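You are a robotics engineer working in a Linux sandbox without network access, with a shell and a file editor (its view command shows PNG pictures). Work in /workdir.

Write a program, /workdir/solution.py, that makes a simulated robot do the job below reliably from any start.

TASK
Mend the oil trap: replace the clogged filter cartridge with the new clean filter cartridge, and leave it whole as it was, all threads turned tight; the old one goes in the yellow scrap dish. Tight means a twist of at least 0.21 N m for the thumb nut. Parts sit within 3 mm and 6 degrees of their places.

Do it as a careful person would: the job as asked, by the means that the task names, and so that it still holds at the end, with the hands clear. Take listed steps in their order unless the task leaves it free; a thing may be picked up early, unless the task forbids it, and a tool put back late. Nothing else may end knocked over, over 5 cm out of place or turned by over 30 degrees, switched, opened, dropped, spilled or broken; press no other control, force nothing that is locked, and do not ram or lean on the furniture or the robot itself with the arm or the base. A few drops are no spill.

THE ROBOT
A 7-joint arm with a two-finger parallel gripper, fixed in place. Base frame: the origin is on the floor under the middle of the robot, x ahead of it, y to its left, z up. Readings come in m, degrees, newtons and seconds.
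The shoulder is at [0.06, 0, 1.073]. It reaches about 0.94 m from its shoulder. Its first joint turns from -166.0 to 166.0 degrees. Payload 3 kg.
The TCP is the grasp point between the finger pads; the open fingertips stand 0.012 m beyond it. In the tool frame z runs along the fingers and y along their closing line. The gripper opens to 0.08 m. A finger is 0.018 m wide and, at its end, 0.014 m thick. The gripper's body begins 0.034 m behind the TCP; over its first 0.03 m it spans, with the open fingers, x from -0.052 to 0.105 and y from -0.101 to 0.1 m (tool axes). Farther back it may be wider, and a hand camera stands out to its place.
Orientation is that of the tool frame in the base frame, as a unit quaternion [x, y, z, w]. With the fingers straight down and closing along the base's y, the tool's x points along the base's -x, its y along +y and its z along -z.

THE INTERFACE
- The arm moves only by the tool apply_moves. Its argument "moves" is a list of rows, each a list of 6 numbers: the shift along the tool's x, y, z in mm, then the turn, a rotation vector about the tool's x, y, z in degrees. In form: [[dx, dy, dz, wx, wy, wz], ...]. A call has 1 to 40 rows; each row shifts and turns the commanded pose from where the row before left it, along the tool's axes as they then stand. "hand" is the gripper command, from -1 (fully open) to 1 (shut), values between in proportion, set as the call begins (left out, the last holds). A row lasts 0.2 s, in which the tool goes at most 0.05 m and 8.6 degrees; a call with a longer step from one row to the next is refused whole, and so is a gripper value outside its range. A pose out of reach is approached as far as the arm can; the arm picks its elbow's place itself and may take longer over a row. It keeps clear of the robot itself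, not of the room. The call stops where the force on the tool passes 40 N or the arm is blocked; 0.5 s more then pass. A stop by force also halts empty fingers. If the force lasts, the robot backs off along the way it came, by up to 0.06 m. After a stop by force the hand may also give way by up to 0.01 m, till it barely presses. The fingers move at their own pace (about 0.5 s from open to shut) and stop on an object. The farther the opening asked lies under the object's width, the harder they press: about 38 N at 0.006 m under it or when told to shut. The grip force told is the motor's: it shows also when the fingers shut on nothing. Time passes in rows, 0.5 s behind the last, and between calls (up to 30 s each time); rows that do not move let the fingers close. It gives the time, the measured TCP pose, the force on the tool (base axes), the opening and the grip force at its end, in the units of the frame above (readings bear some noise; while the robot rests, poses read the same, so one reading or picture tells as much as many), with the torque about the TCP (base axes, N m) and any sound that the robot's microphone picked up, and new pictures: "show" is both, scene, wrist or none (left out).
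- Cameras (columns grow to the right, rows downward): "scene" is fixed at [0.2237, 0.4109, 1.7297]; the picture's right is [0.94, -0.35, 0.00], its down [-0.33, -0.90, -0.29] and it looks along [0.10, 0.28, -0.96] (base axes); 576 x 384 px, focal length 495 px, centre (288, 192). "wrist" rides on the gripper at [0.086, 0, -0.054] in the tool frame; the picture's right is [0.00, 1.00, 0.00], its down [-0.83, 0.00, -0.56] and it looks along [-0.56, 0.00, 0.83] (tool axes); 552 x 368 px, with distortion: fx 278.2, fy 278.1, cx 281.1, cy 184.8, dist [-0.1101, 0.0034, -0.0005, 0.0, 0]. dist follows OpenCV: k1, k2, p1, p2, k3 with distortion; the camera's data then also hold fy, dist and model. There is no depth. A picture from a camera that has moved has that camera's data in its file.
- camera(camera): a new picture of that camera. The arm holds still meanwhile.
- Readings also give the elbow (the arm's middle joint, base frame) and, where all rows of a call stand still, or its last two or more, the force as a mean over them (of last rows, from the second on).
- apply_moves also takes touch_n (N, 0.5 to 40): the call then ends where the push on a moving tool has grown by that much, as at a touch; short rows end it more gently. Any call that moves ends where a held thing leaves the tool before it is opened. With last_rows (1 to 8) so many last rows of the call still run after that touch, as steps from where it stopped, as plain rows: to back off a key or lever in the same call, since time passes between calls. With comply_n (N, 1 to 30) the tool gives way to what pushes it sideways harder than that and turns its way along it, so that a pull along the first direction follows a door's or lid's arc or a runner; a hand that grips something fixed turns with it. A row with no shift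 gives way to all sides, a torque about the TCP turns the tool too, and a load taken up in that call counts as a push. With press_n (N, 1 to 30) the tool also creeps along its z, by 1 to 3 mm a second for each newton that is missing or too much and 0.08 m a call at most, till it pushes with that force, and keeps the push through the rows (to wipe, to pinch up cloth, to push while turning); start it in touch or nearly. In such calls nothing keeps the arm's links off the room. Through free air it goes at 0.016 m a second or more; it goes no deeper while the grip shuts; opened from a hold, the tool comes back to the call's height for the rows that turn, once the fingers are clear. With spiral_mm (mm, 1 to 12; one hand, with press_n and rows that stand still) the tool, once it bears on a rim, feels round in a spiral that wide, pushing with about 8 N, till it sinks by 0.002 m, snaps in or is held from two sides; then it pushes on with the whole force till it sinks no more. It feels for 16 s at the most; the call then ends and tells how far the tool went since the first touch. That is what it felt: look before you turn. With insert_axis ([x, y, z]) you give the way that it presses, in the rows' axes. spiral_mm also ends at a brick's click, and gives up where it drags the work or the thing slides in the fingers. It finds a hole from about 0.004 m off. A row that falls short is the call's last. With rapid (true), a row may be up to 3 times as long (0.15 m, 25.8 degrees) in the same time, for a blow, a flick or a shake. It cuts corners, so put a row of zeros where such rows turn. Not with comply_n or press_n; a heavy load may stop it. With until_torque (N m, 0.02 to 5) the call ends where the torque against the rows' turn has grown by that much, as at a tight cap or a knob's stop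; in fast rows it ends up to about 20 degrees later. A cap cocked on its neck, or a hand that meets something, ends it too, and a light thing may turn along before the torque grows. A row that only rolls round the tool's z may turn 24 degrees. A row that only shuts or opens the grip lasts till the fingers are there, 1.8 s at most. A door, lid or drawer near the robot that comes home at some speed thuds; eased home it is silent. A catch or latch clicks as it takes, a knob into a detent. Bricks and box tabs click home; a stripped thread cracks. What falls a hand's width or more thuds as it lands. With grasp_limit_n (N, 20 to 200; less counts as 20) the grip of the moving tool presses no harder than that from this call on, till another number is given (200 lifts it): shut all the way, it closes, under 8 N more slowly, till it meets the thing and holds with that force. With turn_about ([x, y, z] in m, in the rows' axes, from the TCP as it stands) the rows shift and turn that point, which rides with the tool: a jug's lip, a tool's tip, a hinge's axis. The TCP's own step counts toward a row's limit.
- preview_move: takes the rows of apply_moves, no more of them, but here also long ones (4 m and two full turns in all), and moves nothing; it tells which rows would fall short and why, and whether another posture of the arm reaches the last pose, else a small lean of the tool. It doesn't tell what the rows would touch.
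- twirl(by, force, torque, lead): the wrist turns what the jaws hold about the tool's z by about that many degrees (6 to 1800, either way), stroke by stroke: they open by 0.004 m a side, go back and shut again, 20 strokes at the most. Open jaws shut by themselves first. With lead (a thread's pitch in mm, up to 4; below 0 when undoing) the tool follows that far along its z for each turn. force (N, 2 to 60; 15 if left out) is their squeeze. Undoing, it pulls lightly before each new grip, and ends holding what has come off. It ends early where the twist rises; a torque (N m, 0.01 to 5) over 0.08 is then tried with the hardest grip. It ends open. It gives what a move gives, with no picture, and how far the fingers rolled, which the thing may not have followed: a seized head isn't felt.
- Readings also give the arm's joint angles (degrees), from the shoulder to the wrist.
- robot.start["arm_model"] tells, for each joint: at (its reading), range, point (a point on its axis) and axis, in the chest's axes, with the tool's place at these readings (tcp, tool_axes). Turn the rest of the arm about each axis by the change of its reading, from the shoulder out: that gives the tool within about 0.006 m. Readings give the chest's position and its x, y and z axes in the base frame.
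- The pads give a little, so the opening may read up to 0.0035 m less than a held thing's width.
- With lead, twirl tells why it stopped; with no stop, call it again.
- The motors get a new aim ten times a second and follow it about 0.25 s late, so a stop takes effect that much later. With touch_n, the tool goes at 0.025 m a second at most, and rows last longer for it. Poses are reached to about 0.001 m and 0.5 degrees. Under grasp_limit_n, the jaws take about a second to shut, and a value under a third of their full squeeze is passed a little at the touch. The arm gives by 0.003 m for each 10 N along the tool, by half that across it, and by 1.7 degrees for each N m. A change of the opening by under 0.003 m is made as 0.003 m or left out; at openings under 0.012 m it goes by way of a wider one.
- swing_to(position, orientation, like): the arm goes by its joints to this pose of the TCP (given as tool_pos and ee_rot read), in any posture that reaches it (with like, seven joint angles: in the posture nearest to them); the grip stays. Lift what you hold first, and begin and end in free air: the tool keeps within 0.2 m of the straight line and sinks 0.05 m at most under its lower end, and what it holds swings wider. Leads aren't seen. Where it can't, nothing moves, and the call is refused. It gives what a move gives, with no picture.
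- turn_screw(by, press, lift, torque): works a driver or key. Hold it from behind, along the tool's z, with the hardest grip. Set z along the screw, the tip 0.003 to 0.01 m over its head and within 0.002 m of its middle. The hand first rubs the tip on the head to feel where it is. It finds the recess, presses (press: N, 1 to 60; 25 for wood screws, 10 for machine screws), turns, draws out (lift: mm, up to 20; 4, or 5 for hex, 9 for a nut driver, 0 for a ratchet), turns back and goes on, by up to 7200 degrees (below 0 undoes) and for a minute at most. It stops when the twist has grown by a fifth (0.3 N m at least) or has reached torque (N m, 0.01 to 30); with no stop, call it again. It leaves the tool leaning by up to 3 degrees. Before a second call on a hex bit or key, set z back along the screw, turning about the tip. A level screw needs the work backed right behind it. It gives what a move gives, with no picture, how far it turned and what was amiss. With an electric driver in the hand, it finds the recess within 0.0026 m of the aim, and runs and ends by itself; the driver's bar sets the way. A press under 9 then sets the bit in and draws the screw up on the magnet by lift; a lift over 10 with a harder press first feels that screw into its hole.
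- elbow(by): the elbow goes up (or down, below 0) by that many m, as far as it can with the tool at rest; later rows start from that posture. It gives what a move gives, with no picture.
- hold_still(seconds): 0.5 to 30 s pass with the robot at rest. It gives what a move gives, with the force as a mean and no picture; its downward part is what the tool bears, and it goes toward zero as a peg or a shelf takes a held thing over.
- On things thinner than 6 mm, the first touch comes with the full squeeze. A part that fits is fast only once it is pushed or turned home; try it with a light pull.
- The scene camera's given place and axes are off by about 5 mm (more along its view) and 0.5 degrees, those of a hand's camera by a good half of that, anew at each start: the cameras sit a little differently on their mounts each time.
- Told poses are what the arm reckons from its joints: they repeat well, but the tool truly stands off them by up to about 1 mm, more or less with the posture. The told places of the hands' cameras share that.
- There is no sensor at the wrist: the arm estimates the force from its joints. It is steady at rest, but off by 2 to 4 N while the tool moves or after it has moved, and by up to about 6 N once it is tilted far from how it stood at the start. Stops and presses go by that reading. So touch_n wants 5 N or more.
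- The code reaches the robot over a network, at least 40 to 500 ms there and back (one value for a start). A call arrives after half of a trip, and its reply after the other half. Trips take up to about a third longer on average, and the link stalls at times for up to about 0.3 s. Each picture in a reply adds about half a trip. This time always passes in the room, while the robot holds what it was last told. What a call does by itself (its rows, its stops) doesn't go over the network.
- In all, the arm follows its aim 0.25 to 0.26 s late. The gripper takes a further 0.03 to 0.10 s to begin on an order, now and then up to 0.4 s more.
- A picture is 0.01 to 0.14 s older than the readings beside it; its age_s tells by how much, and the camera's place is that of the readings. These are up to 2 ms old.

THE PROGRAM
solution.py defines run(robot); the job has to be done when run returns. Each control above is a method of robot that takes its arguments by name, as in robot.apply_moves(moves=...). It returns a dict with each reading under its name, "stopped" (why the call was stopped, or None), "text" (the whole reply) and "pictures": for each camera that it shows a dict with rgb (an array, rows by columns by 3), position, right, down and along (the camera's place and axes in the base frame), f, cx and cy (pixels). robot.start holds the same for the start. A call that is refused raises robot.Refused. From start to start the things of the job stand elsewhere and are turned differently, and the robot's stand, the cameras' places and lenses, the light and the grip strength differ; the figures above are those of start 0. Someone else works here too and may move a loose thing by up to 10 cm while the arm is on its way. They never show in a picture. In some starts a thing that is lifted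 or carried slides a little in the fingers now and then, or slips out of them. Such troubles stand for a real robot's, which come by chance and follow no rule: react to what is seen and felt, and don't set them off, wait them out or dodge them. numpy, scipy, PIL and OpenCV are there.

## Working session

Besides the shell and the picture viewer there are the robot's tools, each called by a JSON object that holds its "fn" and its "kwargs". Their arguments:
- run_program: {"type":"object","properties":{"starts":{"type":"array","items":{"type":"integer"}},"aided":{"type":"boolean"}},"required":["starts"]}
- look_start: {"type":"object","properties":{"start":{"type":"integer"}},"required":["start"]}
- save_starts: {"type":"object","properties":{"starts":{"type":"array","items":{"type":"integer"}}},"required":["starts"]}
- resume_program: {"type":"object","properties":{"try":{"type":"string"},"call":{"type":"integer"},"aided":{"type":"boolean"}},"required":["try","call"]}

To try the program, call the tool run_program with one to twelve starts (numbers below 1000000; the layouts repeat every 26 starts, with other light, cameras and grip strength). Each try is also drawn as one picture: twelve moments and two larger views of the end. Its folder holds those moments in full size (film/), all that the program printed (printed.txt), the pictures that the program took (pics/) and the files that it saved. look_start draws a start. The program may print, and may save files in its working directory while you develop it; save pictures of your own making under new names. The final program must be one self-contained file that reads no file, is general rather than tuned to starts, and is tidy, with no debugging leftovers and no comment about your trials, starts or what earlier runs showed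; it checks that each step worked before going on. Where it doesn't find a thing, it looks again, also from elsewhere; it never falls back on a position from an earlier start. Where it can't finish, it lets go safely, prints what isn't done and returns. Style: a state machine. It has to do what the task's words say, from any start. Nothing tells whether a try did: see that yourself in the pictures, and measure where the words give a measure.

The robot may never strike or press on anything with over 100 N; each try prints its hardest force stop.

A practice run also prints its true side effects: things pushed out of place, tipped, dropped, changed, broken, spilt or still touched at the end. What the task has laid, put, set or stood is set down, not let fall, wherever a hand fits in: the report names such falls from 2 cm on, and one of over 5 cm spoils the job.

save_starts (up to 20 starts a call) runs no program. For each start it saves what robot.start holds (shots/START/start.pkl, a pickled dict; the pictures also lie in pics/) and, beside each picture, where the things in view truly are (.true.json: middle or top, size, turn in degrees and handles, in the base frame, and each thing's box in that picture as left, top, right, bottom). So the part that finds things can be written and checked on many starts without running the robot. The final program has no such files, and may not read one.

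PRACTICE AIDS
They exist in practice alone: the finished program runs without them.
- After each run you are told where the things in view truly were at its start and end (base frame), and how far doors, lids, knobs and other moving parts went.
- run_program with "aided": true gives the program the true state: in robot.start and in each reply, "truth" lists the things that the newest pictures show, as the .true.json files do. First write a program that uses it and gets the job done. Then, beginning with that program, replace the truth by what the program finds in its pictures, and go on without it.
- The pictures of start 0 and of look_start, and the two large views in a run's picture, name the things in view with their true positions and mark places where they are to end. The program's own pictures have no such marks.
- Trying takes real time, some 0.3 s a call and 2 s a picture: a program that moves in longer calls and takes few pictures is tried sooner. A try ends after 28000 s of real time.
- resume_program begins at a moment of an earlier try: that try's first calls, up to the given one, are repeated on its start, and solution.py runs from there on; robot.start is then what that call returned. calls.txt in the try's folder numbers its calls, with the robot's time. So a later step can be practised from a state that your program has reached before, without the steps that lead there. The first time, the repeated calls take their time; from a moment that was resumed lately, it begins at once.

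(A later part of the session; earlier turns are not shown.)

```bash
cd /workdir && cat src/c_view.py src/d_find.py src/e_arm.py
```

```text
# -------------------------------------------------------------------- seeing

EDGE_CONTRAST = 6.0  # grey levels across 2 px at which an edge counts half


class View:
    """A picture with its camera's place and lens."""

    def __init__(self, picture):
        self.rgb = cv2.GaussianBlur(picture["rgb"].astype(np.float32), (0, 0), 0.7)
        axes = Rotation.from_matrix(np.column_stack([picture[key] for key in ("right", "down", "along")]))
        self.pose = frame(picture["position"], axes.as_matrix())
        self.focal = np.array([picture["f"], picture.get("fy", picture["f"])])
        self.centre = np.array([picture["cx"], picture["cy"]])
        self.dist = np.array(picture.get("dist", np.zeros(5)))

    def pixels(self, points):
        """Where points given in the camera's own frame show; far outside if they cannot."""
        depth = np.maximum(points[..., 2], 1e-4)
        x, y = points[..., 0] / depth, points[..., 1] / depth
        k1, k2, p1, p2, k3 = self.dist
        r2 = x * x + y * y
        gain = np.where(r2 < 2.4, 1 + r2 * (k1 + r2 * (k2 + r2 * k3)), 9.0)
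        bent = (x * gain + 2 * p1 * x * y + p2 * (r2 + 2 * x * x), y * gain + p1 * (r2 + 2 * y * y) + 2 * p2 * x * y)
        return np.stack(bent, -1) * self.focal + self.centre

    def project(self, points):
        return self.pixels(carry(inverse(self.pose), points))

    def covers(self, pixels, margin=2):
        rows, columns = self.rgb.shape[:2]
        return ((pixels >= margin) & (pixels <= (columns - 1 - margin, rows - 1 - margin))).all(-1)

    def sample(self, pixels, image=None):
        """The picture (or an image like it) at a table of pixels; 0 outside."""
        where = np.clip(pixels, -9, 9999).astype(np.float32)
        blocks = [cv2.remap(self.rgb if image is None else image, where[first:first + 30000], None, cv2.INTER_LINEAR)
                  for first in range(0, len(where), 30000)]
        return np.concatenate(blocks)

    def painted(self, paint):
        """How well each pixel's colour goes with a paint, from 0 to 1."""
        return paint(*tones(self.rgb)).astype(np.float32)

    @cached_property
    def grain(self):
        """The direction of the edges at each pixel, as a doubled angle of length up to 1."""
        dx, dy = (cv2.Sobel(self.rgb, cv2.CV_32F, *order, scale=0.25) for order in ((1, 0), (0, 1)))
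        xx, yy, xy = (dx * dx).sum(2), (dy * dy).sum(2), (dx * dy).sum(2)
        grain = np.dstack([xx - yy, 2 * xy]) / (xx + yy + 2 * EDGE_CONTRAST ** 2)[..., None]
        return cv2.GaussianBlur(grain, (0, 0), 1.2)

    def likeness(self, points, ways):
        """How well the picture shows each row of a table of edge pieces (in the camera's frame), up to 1."""
        pixels = self.pixels(points)
        dx, dy = np.moveaxis(self.pixels(points + 1e-4 * ways) - pixels, -1, 0)
        grain, size = self.sample(pixels, self.grain), np.hypot(dx, dy) + 1e-9
        return ((grain[..., 0] * (dy * dy - dx * dx) - grain[..., 1] * 2 * dx * dy) / size).sum(1) / size.sum(1)

    def stands_out(self, shape, seen):
        """For poses in the camera's frame: how much of the ground round the shape is of another colour than it."""
        inner = np.median(self.sample(self.pixels(carry_all(seen, shape.spots))), 1)[:, None]
        circle = ring(1.1 * np.hypot(shape.span, shape.middle[2]), 0, 0.012)[0]
        outer = self.sample(self.pixels(carry_all(seen, shape.middle[None]) + circle))
        ratio = np.log((outer + 6) / (inner + 6))
        shade = ratio.mean(-1, keepdims=True)
        return ramp(length(ratio - shade) + 0.25 * np.abs(shade[..., 0]), 0.06, 0.12).mean(1)


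class Sighting:
    """One thing in one picture; placed(x) is its pose in the camera's frame for the unknowns x."""

    def __init__(self, view, shape, placed, blockers=()):
        self.view, self.shape, self.placed, self.blockers = view, shape, placed, blockers

    def outline(self, x):
        """The edge points in plain view, with their pixels and the normals there."""
        pose = self.placed(x)
        points, ways = self.shape.edges(inverse(pose)[:3, 3])
        pixels = self.view.pixels(carry(pose, points))
        along = self.view.pixels(carry(pose, points + 1e-4 * ways)) - pixels
        keep = self.view.covers(pixels, 4)
        for shape, place in self.blockers:
            into = inverse(place)
            keep &= ~shape.hides(carry(into @ pose, points), into[:3, 3], 0.0008)
        normals = along[:, ::-1] * (1, -1) / (length(along)[:, None] + 1e-9)
        self.share = keep.mean()
        return points[keep], ways[keep], pixels[keep], normals[keep]

    def contrast(self, pixels, normals, offsets):
        """How fast the colour changes across the outline, at these offsets (px) from it."""
        across = np.r_[offsets[0] - 1, offsets[0] - 0.5, offsets, offsets[-1] + 0.5, offsets[-1] + 1]
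        line = pixels[:, None] + across[:, None] * normals[:, None]
        sideways = (normals[:, ::-1] * (1, -1))[:, None]
        colours = sum(self.view.sample(line + shift * sideways) for shift in (-1.5, 0, 1.5)) / 3
        return length(colours[:, 4:] - colours[:, :-4])

    def measure(self, x, reach):
        """Pairs the outline with the likeliest picture edge within reach (px)."""
        self.points, self.ways, pixels, self.normals = self.outline(x)
        self.found, self.trust = pixels, np.zeros(len(pixels))
        if not len(pixels):
            return
        offsets = np.arange(-reach - 0.5, reach + 0.6, 0.5)
        change = self.contrast(pixels, self.normals, offsets)
        before, here, after = change[:, :-2], change[:, 1:-1], change[:, 2:]
        merit = (here >= before) * (here > after) * here ** 2 / (here ** 2 + EDGE_CONTRAST ** 2)
        best = np.arange(len(pixels)), np.argmax(merit * np.exp(-(offsets[1:-1] / reach) ** 2), 1)
        bend = np.minimum(before[best] - 2 * here[best] + after[best], -1e-6)
        offset = offsets[1:-1][best[1]] + np.clip(0.25 * (before[best] - after[best]) / bend, -0.25, 0.25)
        self.found, self.trust = pixels + offset[:, None] * self.normals, merit[best]

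    def misfit(self, x):
        return ((self.view.pixels(carry(self.placed(x), self.points)) - self.found) * self.normals).sum(1)

    def support(self, x):
        """How well the picture bears out the visible outline, up to 1."""
        if self.share < 0.25:
            return 0.0
        pose = self.placed(x)
        return float(self.view.likeness(carry(pose, self.points)[None], self.ways[None] @ pose[:3, :3].T)[0])


def fit(sightings, spread, reaches=(6, 4, 2, 2), start=None):
    """The unknowns that lay the outlines on the picture edges; spread is how far each may be from 0."""
    spread = np.array(spread, float)
    x = np.zeros(len(spread)) if start is None else np.array(start, float)

    def misfits(at):
        return np.concatenate([sighting.misfit(at) for sighting in sightings])

    for reach in reaches:
        for sighting in sightings:
            sighting.measure(x, reach)
        trust = np.concatenate([sighting.trust for sighting in sightings])
        misfit = misfits(x)
        slopes = np.column_stack([(misfits(x + step) - misfit) * 100 for step in np.diag(spread / 100)])
        change = np.zeros(len(x))
        for _ in range(8):
            weight = trust / (1 + ((misfit + slopes @ change) / (0.4 * reach)) ** 2) ** 2
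            change = -np.linalg.solve(slopes.T @ (slopes * weight[:, None]) + np.eye(len(x)),
                                      slopes.T @ (weight * misfit) + x / spread)
        x = x + change * spread
    return x


def spun(poses, degrees):
    """The poses, each turned about its own z by its angle."""
    turns = np.tile(np.eye(4), (len(poses), 1, 1))
    turns[:, :3, :3] = Rotation.from_rotvec(np.outer(degrees, UP), degrees=True).as_matrix()
    return poses @ turns


def grid(centre, reach, step):
    """Points on a level disc."""
    line = step * np.arange(-(reach // step), reach // step + 1)
    shifts = np.stack(np.meshgrid(line, line, 0), -1).reshape(-1, 3)
    return centre + shifts[length(shifts) <= reach]


def posed(points, attitudes):
    """Poses at each of the points in each of the attitudes."""
    poses = np.tile(np.eye(4), (len(points), len(attitudes), 1, 1))
    poses[:, :, :3, :3], poses[:, :, :3, 3] = attitudes, points[:, None]
    return poses.reshape(-1, 4, 4)


def yawed(angles, axes=np.eye(3)):
    return [turn("z", angle) @ axes for angle in angles]


def likeliest(view, shape, poses, count=5, outlined=True):
    """Those of the poses at which the picture looks most like the shape, no two of them close together."""
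    seen = inverse(view.pose) @ poses
    shown = view.covers(view.pixels(carry_all(seen, shape.middle[None])[:, 0]), 0)
    poses, seen = poses[shown], seen[shown]
    if not len(poses):
        return []
    eyes = -np.einsum("nji,nj->ni", seen[:, :3, :3], seen[:, :3, 3])
    eye = np.median(eyes, 0)
    if shape.round:
        seen = spun(seen, bearing(eyes.T))
        eye = np.array([np.median(length(eyes[:, :2])), 0, eye[2]])
    score = np.ones(len(poses))
    if shape.paint:
        pixels = view.pixels(carry_all(seen, shape.spots))
        score = view.sample(pixels, view.painted(shape.paint)).sum(1) \
            / np.maximum(view.covers(pixels, 0).sum(1), 0.8 * len(shape.spots))
    if outlined:
        kept = np.argsort(-score)[:max(1, np.sum(score > 0.6 * score.max()))]
        points, ways = (part[::max(1, len(part) // 70)] for part in shape.edges(eye))
        poses, score = poses[kept], score[kept] * np.concatenate([
            view.likeness(carry_all(some, points), carry_all(some, ways) - some[:, None, :3, 3])
            for some in np.array_split(seen[kept], len(kept) // 5000 + 1)])
    found = []
    while len(found) < count and score.max() > 0:
        found.append(poses[score.argmax()])
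        score[length(poses[:, :3, 3] - found[-1][:3, 3]) < shape.span / 4] = 0
    return found


def settle(view, shape, pose, spread, axes=np.eye(3), blockers=(), reaches=(5, 3, 2)):
    """Support and pose of a shape's best fit near a pose; it may shift along and turn about the axes by spread."""
    pivot = frame(carry(pose, shape.middle), axes)
    into, rest = inverse(view.pose), inverse(pivot) @ pose
    sighting = Sighting(view, shape, lambda x: into @ pivot @ nudge(x) @ rest,
                        [(other, into @ place) for other, place in blockers])
    x = fit([sighting], np.maximum(spread, 1e-7), reaches)
    return sighting.support(x), pivot @ nudge(x) @ rest


# ------------------------------------------------------------------- the arm

SHOULDER = np.array([0.06, 0.0, 1.073])
DOWN = np.diag([-1.0, 1.0, -1.0])
STILL = [0.0] * 6
FULL_OPENING = 0.08
ROLL_RANGE = (-90, 180)  # headings that the last joint can hold, counted from the arm's own bearing


class Trouble(Exception):
    """A step did not work out."""


def tool_axes(heading, pitch=0.0):
    """The tool pointing down with its camera looking along a heading; pitch raises the camera."""
    return turn("z", heading) @ DOWN @ turn("y", pitch)


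def azimuth(point):
    return bearing(point - SHOULDER)


def radius(points):
    return length((points - SHOULDER)[..., :2])


def roll_of(tool):
    middle = np.mean(ROLL_RANGE)
    return middle + wrap(bearing(tool[:3, 1]) - 90 - azimuth(tool[:3, 3]) - middle)


def overreach(tool):
    """How far a pose of the tool lies beyond the stretched arm."""
    shoulder = carry(inverse(tool), SHOULDER)
    return np.hypot(shoulder[2] + 0.207, length(shoulder[:2]) - 0.088) - 0.712


def drawn_in(tool):
    """The pose itself, or the next one toward the robot that is in reach."""
    return frame(-max(0, overreach(tool)) * 1.1 * turn("z", azimuth(tool[:3, 3]))[:, 0]) @ tool


def in_reach(tool):
    return overreach(tool) <= 0 and ROLL_RANGE[0] <= roll_of(tool) <= ROLL_RANGE[1]


def row_between(pose, other):
    step = inverse(pose) @ other
    return [*map(float, step[:3, 3] * 1000), *map(float, Rotation.from_matrix(step[:3, :3]).as_rotvec(degrees=True))]


def apart(pose, other):
    """The distance and the angle between two poses."""
    row = np.array(row_between(pose, other))
    return length(row[:3]) / 1000, length(row[3:])


def rows_between(start, goal, step):
    """Rows along a straight line, turning the way round that the last joint allows."""
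    begin, end = (azimuth(pose[:3, 3]) + roll_of(pose) for pose in (start, goal))
    end = begin + wrap(end - begin) if apart(start, goal)[1] < 20 else end
    tilt = turn("z", -begin) @ start[:3, :3]
    swing = Rotation.from_matrix(tilt.T @ turn("z", -end) @ goal[:3, :3]).as_rotvec(degrees=True)
    shift = (goal - start)[:3, 3]
    count = int(max(length(shift) / step, (abs(end - begin) + length(swing)) / 8)) + 1
    poses = [frame(start[:3, 3] + share * shift, turn("z", begin + share * (end - begin)) @ tilt)
             @ nudge(np.r_[0, 0, 0, share * swing]) for share in np.arange(1, count) / count]
    poses = [start, *(map(drawn_in, poses) if step > 0.01 else poses), goal]
    return [row_between(*pair) for pair in zip(poses, poses[1:])]


class Arm:
    """The moves of the arm and the gripper; aim is the commanded pose and pose the measured one."""

    def __init__(self, robot):
        self.robot = robot
        self.note(robot.start)
        self.aim = self.pose

    def note(self, reading):
        self.reading = reading
        self.pose = frame(reading["tool_pos"], Rotation.from_quat(reading["ee_rot"]).as_matrix())
        self.width = reading["width"]

    def send(self, rows, **options):
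        """Runs the rows; tells whether none of them was stopped."""
        for first in range(0, len(rows), 40):
            self.note(self.robot.apply_moves(moves=rows[first:first + 40], **options))
            if self.reading["stopped"] or "press_n" in options:
                self.aim = self.pose
                return not self.reading["stopped"]
        for row in rows:
            self.aim = self.aim @ nudge(np.r_[np.array(row[:3]) / 1000, row[3:]])
        return True

    def rows_through(self, poses, step):
        """Rows from the aim through the poses, with a pause at each corner."""
        rows = []
        for start, goal in zip([self.aim, *poses], poses):
            rows += [STILL] * 2 * bool(rows) + rows_between(start, goal, step)
        return rows

    def can_go(self, *poses):
        rows = [row for start, goal in zip([self.aim, *poses], poses) for row in rows_between(start, goal, 0.04)]
        joined = [row_between(np.eye(4), np.linalg.multi_dot([np.eye(4)] + [
            nudge(np.r_[np.array(row[:3]) / 1000, row[3:]]) for row in rows[first:first + 4]]))
                  for first in range(0, len(rows), 4)]
        return "would fall short" not in self.robot.preview_move(moves=joined)["text"]

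    def go(self, *poses, step=0.035):
        """Goes through free air, and makes up for any drift of the aim."""
        free = self.send(self.rows_through(poses, step))
        distance, angle = apart(self.pose, poses[-1])
        if free and (distance > 0.001 or angle > 0.6):
            self.aim = self.pose
            free = self.send(self.rows_through(poses[-1:], 0.01))
        if not free or apart(self.pose, poses[-1])[0] > 0.004:
            self.aim = self.pose
            raise Trouble(f"the arm did not get where it was sent ({self.reading['stopped'] or 'out of reach'})")

    def feel(self, goal, force=7, slow=0.0):
        """Goes until something is touched, the last stretch slowly; tells whether it was."""
        for _ in range(3):
            shift = (self.aim - goal)[:3, 3]
            near = frame(shift * min(1.0, slow / max(length(shift), 1e-9))) @ goal
            if not self.send(rows_between(self.aim, near, 0.005) + rows_between(near, goal, 0.002), touch_n=force):
                return True
            if apart(self.pose, goal)[0] < 0.006:
                return False
            self.aim = self.pose
        return True

    def fingers(self, opening, squeeze=200, then=()):
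        """Sets the opening, waits for the fingers, and then runs the rows."""
        return self.send([STILL, *then], hand=1 - 2 * opening / FULL_OPENING, grasp_limit_n=squeeze)

    def rolling(self, degrees, rise=0.0):
        """Rows that turn the tool about its own axis, anticlockwise from above, and raise it."""
        count = int(abs(degrees) / 24.001) + 1
        return [[0.0, 0.0, float(-rise * 1000 / count), 0.0, 0.0, float(-degrees / count)]] * count
```

```bash
cd /workdir && cat src/f_bench.py src/g_eyes.py
```

```text
# ----------------------------------------------------------------- the bench

HAND_ROOM = 0.005  # the least room that a planned pose leaves round the hand
LYING = turn("y", 90)
STAND_UP_PITCH = -28.0


class Thing:
    """A thing of the job. It rests on the bench, sits on the trap or is in the hand."""

    def __init__(self, name, shape, width=0.0, grip_height=0.0, seat=None):
        self.name, self.shape, self.width, self.grip_height = name, shape, width, grip_height
        self.seat = None if seat is None else frame(seat)
        self.holder, self.local = None, None
        self.opening = min(FULL_OPENING, width + 0.019)

    @property
    def pose(self):
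        """None as long as the thing has not been seen."""
        if self.holder is None:
            return self.local
        return None if self.holder.pose is None else self.holder.pose @ self.local

    @property
    def middle(self):
        return carry(self.pose, self.shape.middle)

    @property
    def lying(self):
        return lean(self.pose) > 45

    def put(self, pose, holder=None):
        self.holder, self.local = holder, pose if holder is None else inverse(holder.pose) @ pose

    def is_part_of(self, thing):
        return thing is self or thing is self.holder


class Bench:
    """What is known of the things, and the choice of grips and places that this allows."""

    def __init__(self):
        self.board = Thing("board", BOARD)
        self.dish = Thing("scrap dish", DISH)
        self.trap = Thing("oil trap", BASE, 0.026, BAR_SEAT + 0.0135)
        self.clean = Thing("clean cartridge", CLEAN, 0.038, 0.041, UP * RECESS_FLOOR)
        self.clogged = Thing("clogged cartridge", CLOGGED, 0.038, 0.041, UP * RECESS_FLOOR)
        self.bowl = Thing("bowl", BOWL, 0.058, 0.049, UP * RECESS_FLOOR)
        self.bar = Thing("clamp bar", BAR, 0.026, 0.0135, UP * BAR_SEAT)
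        self.nuts = [Thing(name, NUT, 0.028, 0.0145, (side * STUD_SPACING, 0, NUT_SEAT))
                     for name, side in (("first thumb nut", -1), ("second thumb nut", 1))]
        for part in (self.clogged, self.bowl, self.bar, *self.nuts):
            part.holder, part.local = self.trap, part.seat
        self.things = [self.dish, self.trap, self.clean, self.clogged, self.bowl, self.bar, *self.nuts]
        self.mat_views = []

    def others(self, thing):
        """The shapes and poses of all known things but this one and its parts."""
        return [(other.shape, other.pose) for other in self.things
                if not other.is_part_of(thing) and other.pose is not None]

    def obstacles(self, thing):
        return self.others(thing) + [(FIXTURES, self.board.pose)]

    def inside(self, thing, points):
        """How far inside a thing's footprint the points lie."""
        return -thing.shape.solids[0].beside(carry(inverse(thing.pose), points))

    def floor(self, points, thing=None):
        """The height of what a thing would stand on at these points."""
        height = BOARD_TOP - BOARD_THICKNESS * (self.inside(self.board, points) < -0.008)
        for support, top in ((self.dish, DISH_FLOOR), (self.trap, BLOCK_TOP)):
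            if thing not in (None, self.dish, self.trap) and support.pose is not None:
                height = np.where(self.inside(support, points) > 0, support.pose[2, 3] + top, height)
        return height

    def on_mat(self, points):
        """Whether a picture has shown the bare mat at these points."""
        return np.max([view.sample(view.project(points), view.painted(mint)) for view in self.mat_views], 0) > 0.5

    def room(self, thing, tool):
        """The room round the open hand at a thing, counted up to 2 cm."""
        hand = hand_shape(thing.opening)
        skin = carry(tool, hand.skin)
        behind_tips = skin[hand.skin[:, 2] < -0.03]
        gaps = [gap(hand, tool, shape, pose) for shape, pose in self.obstacles(thing)
                if carry(pose, shape.skin)[:, 2].max() > skin[:, 2].min()
                and length((pose - tool)[:2, 3]) < shape.span + 0.16]
        return min(0.02, (behind_tips[:, 2] - self.floor(behind_tips)).min(), *gaps)

    def roomiest(self, thing, tools, roll=45):
        """Those poses of the tool that are in reach and leave room, the best first."""
        rated = [(self.room(thing, tool), tool) for tool in tools if in_reach(tool)]
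        rated.sort(key=lambda pair: abs(roll_of(pair[1]) - roll) * 2e-5 - pair[0])
        return [tool for room, tool in rated if room >= HAND_ROOM]

    def grip(self, thing, heading, pitch):
        """The tool's pose for gripping a thing; a lying one is taken nearer its top end."""
        if thing.lying:
            return frame(carry(thing.pose, thing.shape.middle + 0.008 * UP), tool_axes(heading, pitch))
        height = thing.grip_height + 0.009 * abs(np.sin(np.radians(pitch)))
        return frame(thing.pose[:3, 3] + height * UP, tool_axes(heading, pitch))

    def grips(self, thing, steepest=40):
        """The grips that a thing allows where it is, the most upright first."""
        if thing.lying or not thing.shape.round:
            headings = bearing(thing.pose[:3, 2 if thing.lying else 0]) + np.array([0, 180])
        else:
            headings = azimuth(thing.middle) + np.arange(ROLL_RANGE[0] + 5, ROLL_RANGE[1], 10)
        for pitch in range(0, min(steepest, 10 if thing is self.trap else 40) + 1, 10):
            yield from self.roomiest(thing, [self.grip(thing, heading, way)
                                             for heading in headings for way in {pitch, -pitch}])

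    def standing_grips(self, thing):
        """The grip, if there is one, from which a quarter turn of the hand stands a lying thing up."""
        return self.roomiest(thing, [self.grip(thing, bearing(-thing.pose[:3, 2]), STAND_UP_PITCH)])

    def handy(self, thing):
        """Whether a thing stands where the upright hand can take it."""
        return not thing.lying and next(self.grips(thing, 0), None) is not None

    def holds(self, thing, held, goal, roll=45):
        """The tool's poses that bring a thing, held so, to a goal; the best first."""
        spins = [0]
        if thing.shape.round and lean(goal) < 45:
            spins = roll - roll_of(goal @ inverse(held)) + np.arange(0, 360, 10)
        return self.roomiest(thing, [goal @ frame(axes=axes) @ inverse(held) for axes in yawed(spins)], roll)

    def places(self, thing, lying=False, taken=()):
        """Free, level places for a thing on the board or the mat, the roomiest first."""
        shape = thing.shape
        points = grid(self.board.pose[:3, 3], 0.36, 0.01)
        points[:, 2] = self.floor(points)
        points = points[(radius(points) > 0.4) & (radius(points) < 0.78)]
        places = posed(points, yawed(range(0, 1 if shape.round and not lying else 360, 15), LYING if lying else np.eye(3)))
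        if lying:
            places = frame(UP * shape.span) @ places @ frame(-shape.middle)
        outline = carry_all(places, shape.skin[::len(shape.skin) // 24])
        depth = self.inside(self.board, outline)
        surroundings = outline + 0.012 * (outline - outline.mean(1, keepdims=True)) / shape.span
        surroundings[..., 2] = BOARD_TOP - BOARD_THICKNESS
        on_mat = (depth.max(1) < -0.01) & self.on_mat(surroundings).all(1)
        room = np.where(on_mat, 0.025, np.minimum(0.05, 3 * depth.min(1)))
        places, outline, room = places[room > 0.02], outline[room > 0.02], room[room > 0.02]
        for other, pose in [*self.obstacles(thing), *taken]:
            points = carry(inverse(pose), outline)
            for solid in other.solids:
                room = np.minimum(room, (solid.distance if lean(pose) > 45 else solid.beside)(points).min(1))
        far = np.maximum(radius(places[:, :3, 3]) - 0.74, 0)
        order = np.argsort(0.01 * length((places - self.trap.pose)[:, :2, 3]) + 0.1 * far - room)
        return places[order[room[order] > 0.012]]

    def parking(self, thing, lying=False):
        """Places for a held thing that leave room for the parts still to come off, and for the clean cartridge."""
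        taken = []
        for part in (self.bar, self.bowl):
            if part.holder is self.trap:
                taken += [(part.shape, place) for place in self.places(part, taken=taken)[:1]]
        waiting = self.clean.holder is None and self.clean.pose is not None and self.handy(self.clean)
        hand, held = thing.holder, thing.local
        for places in (self.places(thing, lying, taken), self.places(thing, lying)):
            for place in places[np.unique(np.geomspace(1, len(places) + 1, 150).astype(int))[:-1] - 1]:
                tools = self.holds(thing, held, place, roll_of(hand.pose))
                if tools and self.room(thing, tools[0]) > 2 * HAND_ROOM:
                    thing.put(place)
                    usable = (not lying or self.standing_grips(thing)) and (not waiting or self.handy(self.clean))
                    thing.holder, thing.local = hand, held
                    if usable:
                        yield place

    def dish_places(self):
        """Places for a cartridge on the dish's floor, from its middle toward the robot."""
        inward = -turn("z", azimuth(self.dish.middle))[:, 0]
        feet = self.dish.pose[:3, 3] + DISH_FLOOR * UP + np.outer([0, 0.01, 0.02, 0.03], inward)
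        return [frame(foot) for foot in feet if self.inside(self.dish, foot) > 0.032]

    def stud_reach(self, pose):
        return radius(carry(pose, [nut.seat[:3, 3] for nut in self.nuts])).max()

    def trap_fits(self, place):
        """Whether the trap can be carried straight to a place, just above the board, and stand there."""
        here, others = self.trap.pose, self.others(self.trap)
        step = np.array(row_between(here, place)) / (1000, 1000, 1000, 1, 1, 1)
        least = min(0.01, *(gap(BASE, pose, *other) for other in others for pose in (here, place))) - 0.003
        return least > 0 and all(gap(BASE, here @ nudge(step * share), *other) > least
                                 for other in others for share in (0.25, 0.5, 0.75))

    def trap_place(self):
        """The nearest place for the trap at which both nuts are well in reach."""
        here = self.trap.pose
        places = posed(grid(here[:3, 3], 0.16, 0.01), yawed(range(-24, 25, 8), here[:3, :3]))
        turned = np.abs(wrap(bearing(places[:, :3, 0].T) - bearing(here[:3, 0])))
        footprint = BASE.solids[0].rim(0, 0.02)[0]
        for place in places[np.argsort(length((places - here)[:, :3, 3]) + 0.0007 * turned)]:
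            if self.stud_reach(place) < 0.78 and self.inside(self.board, carry(place, footprint)).min() > 0.003 \
                    and all(gap(BASE, place, *obstacle) > 0.02 for obstacle in self.obstacles(self.trap)) \
                    and self.trap_fits(place):
                return place
        raise Trouble("there is no free place for the trap within reach")


# ------------------------------------------------------------------ the eyes

SURROUNDINGS = Solid(0, 0, (0.39, 0.21), at=(0, -0.025))  # where things are looked for, in the board's frame
SEARCH_STEP = 2.5  # px between the poses that a search tries
SURE, FOUND = 0.85, 0.6  # shares of a shape's crisp support: no need to look further; enough to go by


class Eyes:
    """Finds the things in the cameras' pictures and notes their poses."""

    def __init__(self, robot, arm, bench):
        self.robot, self.arm, self.bench = robot, arm, bench
        self.corrections = {"scene": np.eye(4), "wrist": np.eye(4)}
        self.depth_doubt = 0.006  # of the hand's camera, until it is calibrated

    def view(self, camera="wrist"):
        view = View(self.robot.camera(camera=camera)["pictures"][camera])
        view.pose = view.pose @ self.corrections[camera]
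        return view

    def blockers(self, thing, pose):
        """What may stand between a camera and a thing at a pose: the fingers, the other things, its own parts."""
        return [(Shape(finger_solids(self.arm.width)), self.arm.pose), *self.bench.others(thing),
                *((part.shape, pose @ part.local) for part in self.bench.things if part.holder is thing)]

    def best(self, view, thing, poses, spread, axes=np.eye(3)):
        """Support, as a share of a crisp one, and pose of the best fit that begins at one of the poses."""
        fits = [(0.0, None)]
        for pose in poses:
            yaws = not thing.shape.round or lean(pose) > 45
            support, pose = settle(view, thing.shape, pose, np.multiply(spread, (1, 1, 1, 1, 1, yaws)), axes,
                                   self.blockers(thing, pose))
            if thing.shape in (CLEAN, CLOGGED) and thing.holder is None:
                support *= view.stands_out(thing.shape, inverse(view.pose) @ pose[None])[0] ** 2
            fits.append((support, pose))
        support, pose = max(fits, key=lambda pair: pair[0])
        return support / thing.shape.crisp, pose

    def find_board(self, view):
        ray = view.pose[:3, 2]
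        centre = view.pose[:3, 3] + ray * (BOARD_TOP - view.pose[2, 3]) / ray[2]
        rough = likeliest(view, BOARD, posed(grid(centre, 0.6, 0.02), yawed(range(0, 180, 6))), 5, outlined=False)
        poses = [pose for near in rough for pose in likeliest(
            view, BOARD, posed(grid(near[:3, 3], 0.04, 0.004), yawed(range(-10, 11), near[:3, :3])), 1)]
        support, pose = self.best(view, self.bench.board, poses, (0.01, 0.01, 0, 0, 0, 3))
        if support >= FOUND:
            self.bench.board.put(pose if pose[:3, 1] @ (pose[:3, 3] - SHOULDER) > 0 else pose @ upright(0, 0, 0, 180))
            self.bench.mat_views.append(view)
        return support >= FOUND

    def stances(self, view, thing, centre, step, swing):
        """For each way in which a thing can rest: its attitudes, and how high its middle then is."""
        shape = thing.shape
        if not shape.round:
            turns = np.arange(-swing, swing, np.degrees(step / shape.span))
            return [(yawed(turns, np.eye(3) if thing.pose is None else turn("z", bearing(thing.pose[:3, 0]))),
                     shape.middle[2])]
        stances = [([np.eye(3)], shape.middle[2])]
        if shape in (CLEAN, CLOGGED):
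            turns = bearing(view.pose[:3, 3] - centre) + np.arange(-90, 90, np.degrees(step / shape.middle[2]))
            stances.append((yawed(turns, LYING), shape.span))
        return stances

    def search(self, view, thing, centre, reach, swing=90):
        """Support and pose of the best match for a thing at rest within reach of a point."""
        bench, shape = self.bench, thing.shape
        step = SEARCH_STEP * length(view.pose[:3, 3] - centre) / view.focal[0]
        points = grid(centre, reach, step)
        points[:, 2] = bench.floor(points, thing)
        points = points[SURROUNDINGS.beside(carry(inverse(bench.board.pose), points)) < 0]
        for other, pose in bench.others(thing):
            if other is not DISH:
                points = points[other.distance(carry(inverse(pose), points + shape.middle)) > 0.005]
        doubt = self.depth_doubt * (step < 0.003)
        points = np.vstack([points + UP * height for height in {-doubt, 0, doubt}])
        poses = [pose for attitudes, height in self.stances(view, thing, centre, step, swing)
                 for pose in likeliest(view, shape, posed(points + UP * height, attitudes) @ frame(-shape.middle),
                                       3 if reach < 0.05 else 12)
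                 if all(other is DISH or gap(shape, pose, other, place) > -0.004 for other, place in bench.others(thing))]
        return self.best(view, thing, poses, (0.005, 0.005, doubt, 0, 0, 5))

    def spot(self, view, thing, centre=None, reach=0.13):
        """Looks for a thing where it was and, unless it is plainly there, round about; tells whether it is found."""
        fits = [(0.0, None)]
        if thing.pose is not None:
            fits.append(self.search(view, thing, thing.middle, 0.02, 8))
        if fits[-1][0] < SURE:
            fits.append(self.search(view, thing, thing.middle if centre is None else centre, reach))
        support, pose = max(fits, key=lambda pair: pair[0])
        if support >= FOUND:
            thing.put(self.same_way(thing, pose))
        return support >= FOUND

    def same_way(self, thing, pose):
        """Of a lying cartridge's two like ends, the top is the one it was, or the one it fell outward with."""
        if lean(pose) < 45:
            return pose
        known = thing.pose is not None and thing.lying
        top = thing.pose[:3, 2] if known else pose[:3, 3] - self.bench.board.pose[:3, 3]
        return pose if pose[:3, 2] @ top > 0 else pose @ frame(2 * thing.shape.middle, turn("x", 180))

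    def see_held(self, view, thing):
        """Notes how a thing sits in the fingers, where it may have slid or swung."""
        tool, spread = self.arm.pose, (0.0015, 0.0005, 0.0015, 0.3, 1.0, 0.3)
        support, pose = self.best(view, thing, [thing.pose], spread, tool[:3, :3])
        shifts = np.array(list(product(np.arange(-0.012, 0.0121, 0.001), [0], np.arange(-0.006, 0.018, 0.001))))
        slid = tool @ posed(shifts, [turn("y", angle) for angle in range(-40, 41, 2)]) @ thing.local
        slid_support, slid_pose = self.best(view, thing, likeliest(view, thing.shape, slid, 3), spread, tool[:3, :3])
        if slid_support > support + 0.08:
            support, pose = slid_support, slid_pose
        if support >= FOUND:
            thing.put(pose, self.arm)
        return support >= FOUND

    def see_seated(self, view, part):
        """Whether a part shows where it is thought to sit on the trap."""
        support, pose = self.best(view, part, [part.pose], (0.001, 0.001, 0.001, 0, 0, 1))
        return support >= FOUND and apart(pose, part.pose)[0] < 0.003

    def gauge(self, looks, nut):
        """Where a nut is on its stud, from views on different sides of it; None if it does not show."""
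        def placed(view):
            return lambda x: inverse(view.pose) @ frame(x) @ nut.pose

        sightings = [Sighting(view, NUT, placed(view), [(shape, inverse(view.pose) @ pose) for shape, pose in blockers])
                     for view, blockers in looks]
        tries = [fit(sightings, [0.003] * 3, (6, 4, 2, 2), UP * height) for height in (-0.0025, 0, 0.0025)]
        supports = []
        for shift in tries:
            for sighting in sightings:
                sighting.measure(shift, 2)
            supports.append(min(sighting.support(shift) for sighting in sightings))
        return frame(tries[int(np.argmax(supports))]) @ nut.pose if max(supports) >= FOUND * NUT.crisp else None

    def calibrate(self, looks):
        """Finds how the hand's camera really sits, from views of the trap's block on different sides."""
        trap = self.bench.trap
        level = np.eye(3)[:, :2]
        slopes = np.vstack([np.hstack([-view.pose[:3, :3], level]) for view, _, _ in looks])
        rough = np.linalg.lstsq(slopes, np.concatenate([pose[:3, 3] - UP * BOARD_TOP for _, _, pose in looks]), rcond=None)[0]
        start = upright(*rough[3:], BOARD_TOP, bearing(trap.pose[:3, 0]))

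        def block(x):
            return start @ upright(x[6], x[7], 0, x[8])

        def placed(view):
            return lambda x: inverse(view.pose @ nudge(x[:6])) @ block(x)

        sightings = [Sighting(view, BASE, placed(view), [(shape, inverse(view.pose) @ pose) for shape, pose in blockers])
                     for view, blockers, _ in looks]
        x = fit(sightings, [0.005] * 3 + [0.3] * 3 + [0.003, 0.003, 2], (5, 3, 2, 2), np.r_[rough[:3], np.zeros(6)])
        if min(sighting.support(x) for sighting in sightings) < FOUND * BASE.crisp:
            return False
        self.corrections["wrist"], self.depth_doubt = nudge(x[:6]), 0.0
        trap.put(block(x))
        for view, _, _ in looks:
            view.pose = view.pose @ nudge(x[:6])
            self.bench.mat_views.append(view)
        return True

    def align_scene(self, shift):
        """Moves the scene camera, and what it has found, by its error."""
        view = self.bench.mat_views[0]
        self.corrections["scene"] = frame(view.pose[:3, :3].T @ shift)
        view.pose = frame(shift) @ view.pose
        for thing in (self.bench.board, self.bench.dish, self.bench.clean):
            if thing.pose is not None:
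                thing.put(frame(shift) @ thing.pose)
```

```bash
cd /workdir; cat dev/t.py; cat /tmp/plan.py; cat /tmp/e12.py
```

```text
import sys,pickle,glob,time,json; sys.path.insert(0,'/workdir')
import numpy as np
np.set_printoptions(precision=4,suppress=True,linewidth=170)
def build():
    src=''.join(open(f).read() for f in sorted(glob.glob('/workdir/src/*.py')))
    open('/workdir/core.py','w').write(src)
build()
from core import *
def load(name):
    P=pickle.load(open(f'/workdir/runs/{name}.pkl','rb')); v=View(P); v.tool=frame(P['tool_pos'],P['R']); v.width=P['width']; v.truth=P['truth']; v.raw=P['rgb']; v.told=v.pose.copy(); v.name=name
    return v
def truth(v,name): return [t for t in v.truth if t['name']==name]
def draw(sightings,x,scale=3,crop=None,im=None):
    v=sightings[0].view
    if im is None: im=cv2.resize(v.raw[:,:,::-1].copy(),None,fx=scale,fy=scale,interpolation=cv2.INTER_CUBIC)
    for s in sightings:
        m=s.misfit(x); px=s.view.pixels(carry(s.placed(x),s.points))
        for p,e,t in zip(px,m,s.trust):
            cv2.circle(im,tuple(int(round(c*16)) for c in (p+0.5)*scale-0.5),20,(0,255,0) if abs(e)<0.7 and t>0.4 else (0,255,255) if abs(e)<1.5 and t>0.2 else (0,0,255),-1,cv2.LINE_AA,4)
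    if crop: im=im[int(crop[1]*scale):int(crop[3]*scale),int(crop[0]*scale):int(crop[2]*scale)]
    return im
def sheet(ims,cols,out='/tmp/a.png'):
    H=max(i.shape[0] for i in ims);W=max(i.shape[1] for i in ims)
    ims=[np.pad(i,((0,H-i.shape[0]),(0,W-i.shape[1]),(0,0))) for i in ims]
    while len(ims)%cols: ims.append(ims[0]*0)
    cv2.imwrite(out,np.vstack([np.hstack(ims[i:i+cols]) for i in range(0,len(ims),cols)]))
def back(v,px,pose,axis,val):
    "pixel -> point on plane coordinate[axis]=val, in the frame in which the camera has `pose`"
    K=np.array([[v.focal[0],0,v.centre[0]],[0,v.focal[1],v.centre[1]],[0,0,1]])
    u=cv2.undistortPointsIter(np.array(px,float).reshape(-1,1,2),K,v.dist,None,None,(3,50,1e-9)).reshape(-1,2)
    d=np.c_[u,np.ones(len(u))]@pose[:3,:3].T; o=pose[:3,3]
    return o+d*((val-o[axis])/d[:,axis])[:,None]
MT=frame((0.0858,-0.0003,-0.0538),np.array([[0,-0.8269,-0.5623],[1,0,0],[0,-0.5623,0.8269]]))
def shot(s,cam='scene'):
    d=pickle.load(open(f'/workdir/shots/{s}/start.pkl','rb')); P=d['pictures'][cam]; v=View(P); v.raw=P['rgb']; v.name=str(s)
    v.truth=json.load(open(glob.glob(f'/workdir/shots/{s}/pics/*{cam}*.true.json')[0]))['things']; return v
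SHOTS=list(range(27))+[30,37,43,46,52,78,104,1004,5017,90001,777777]
def overlay(v,shape,pose,bl=(),scale=3,im=None):
    I=inverse(v.pose); s=Sighting(v,shape,lambda x:I@pose,[(a,I@b) for a,b in bl]); s.measure(0,2)
    return draw([s],0,scale,im=im)
def cut(im,v,p,r=70,scale=3):
    c=np.clip(v.project(np.array(p)),r,[v.rgb.shape[1]-r,v.rgb.shape[0]-r]).astype(int)
    return im[(c[1]-r)*scale:(c[1]+r)*scale,(c[0]-r)*scale:(c[0]+r)*scale]
import sys; sys.path.insert(0,'/workdir/dev')
from t import *
class Hand: pose=frame((0,0,2.)); width=0.08
ims=[]
for s in map(int,sys.argv[1:]) if sys.argv[1:] else range(26):
    v=shot(s); b=Bench(); t0=time.time(); H=Hand(); e=Eyes(None,H,b); out=[]
    ok=[e.find_board(v)]+[e.spot(v,th,b.board.middle,0.4) for th in (b.trap,b.dish,b.clean)]
    t=truth(v,'oil trap base')[0]; e.align_scene(np.r_[t['centre'][:2]-b.trap.pose[:2,3],0]); b.trap.put(upright(*t['centre'][:2],BOARD_TOP,bearing(b.trap.pose[:3,0]))); T=b.trap.pose
    out.append(f"{all(ok) or ok} {1e3*length(b.clean.middle-truth(v,'clean filter cartridge')[0]['centre']):.0f} {time.time()-t0:.0f}s")
    desc=lambda th,g:'r%d p%d room%d'%(roll_of(g),round(np.degrees(np.arcsin(g[2,0]))),1e3*b.room(th,g))
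    def pick(th,g): H.pose=g; th.put(th.pose,H)
    def park(th,lying=False):
        p=next(b.parking(th,lying)); out.append(f'{th.name[:3]}:{desc(th,b.holds(th,th.local,p)[0])}'); th.put(p)
    try:
        if b.clean.lying:
            if not b.standing_grips(b.clean): g=next(b.grips(b.clean)); out.append('ly '+desc(b.clean,g)); pick(b.clean,g); park(b.clean,True)
            pick(b.clean,b.standing_grips(b.clean)[0]); park(b.clean)
        if not b.handy(b.clean): g=next(b.grips(b.clean)); out.append('far '+desc(b.clean,g)); pick(b.clean,g); park(b.clean)
        if b.stud_reach(b.trap.pose)>0.797:
            g=next(b.grips(b.trap)); p=b.trap_place(); out.append('TRAP %s %d %d'%(desc(b.trap,g),1e3*apart(p,T)[0],apart(p,T)[1])); b.trap.put(p)
        for th in (*b.nuts,b.bar,b.bowl):
            g=next(b.grips(th)) if th.shape is not NUT else b.grip(th,azimuth(th.middle)+45,0); pick(th,g); park(th)
        g,tool=next((g,tl[0]) for g in b.grips(b.clogged) for p in b.dish_places() for tl in [[x for x in b.holds(b.clogged,inverse(g)@b.clogged.pose,p)]] if tl)
        b.clogged.put(b.dish_places()[0])
        g,tool=next((g,tl[0]) for g in b.grips(b.clean) for tl in [b.holds(b.clean,inverse(g)@b.clean.pose,b.trap.pose@b.clean.seat)] if tl)
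    except Exception as e: out.append('FAIL '+repr(e))
    print(s,'%.0fs'%(time.time()-t0),'|'.join(out))
    X,Y=np.meshgrid(np.arange(-.33,.33,.002),np.arange(.18,-.26,-.002)); P=carry(b.board.pose,np.stack([X,Y,0*X-.008],-1))
    im=np.full((220,330,3),255,np.uint8); im[b.on_mat(P)]=(200,255,200); I=inverse(b.board.pose)
    for sh,p in b.obstacles(b.board)+[(BOARD,b.board.pose)]:
        for q in carry(I@p,sh.skin): cv2.circle(im,(int(165+q[0]*500),int(90-q[1]*500)),1,(0,0,0) if sh in(BOARD,FIXTURES) else (200,0,0) if sh is not CLEAN else (0,150,0),-1)
    q=carry(I,SHOULDER); cv2.circle(im,(int(165+q[0]*500),int(90-q[1]*500)),int(.785*500),(0,0,255),1); cv2.putText(im,str(s),(3,15),0,0.6,(0,0,255),2); ims.append(im)
sheet(ims,4)
import sys; sys.path.insert(0,'/workdir/dev')
from t import *
class Hand: pose=frame((0,0,2.)); width=0.08
ims=[];fs=[]
for s in map(int,sys.argv[1:]) if sys.argv[1:] else SHOTS:
    v=shot(s); b=Bench(); t0=time.time(); e=Eyes(None,Hand(),b); out=[]
    ok=e.find_board(v); im=overlay(v,BOARD,b.board.pose,scale=1)
    for th,n,k in ((b.trap,'oil trap base','centre'),(b.dish,'yellow scrap dish','top'),(b.clean,'clean filter cartridge','centre')):
        su,p=e.search(v,th,b.board.middle,0.4); th.put(p); out.append('%.2f %3.0f'%(su,1e3*length(th.middle[:2]-truth(v,n)[0][k][:2]))+' L'*bool(th.lying)); im=overlay(v,th.shape,p,scale=1,im=im)
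    true=truth(v,'clean filter cartridge')[0]['centre']; b.things.append(Thing('x',BOWL)); b.things[-1].put(upright(*true[:2],0.72)); b.clean.local=None
    su,p=e.search(v,b.clean,b.board.middle,0.4); out.append('false %.2f'%su)
    fs.append(cut(overlay(v,CLEAN,p),v,carry(p,CLEAN.middle),40))
    print(s,ok,out,'%.0fs'%(time.time()-t0)); ims.append(im)
sheet(fs,6)
```

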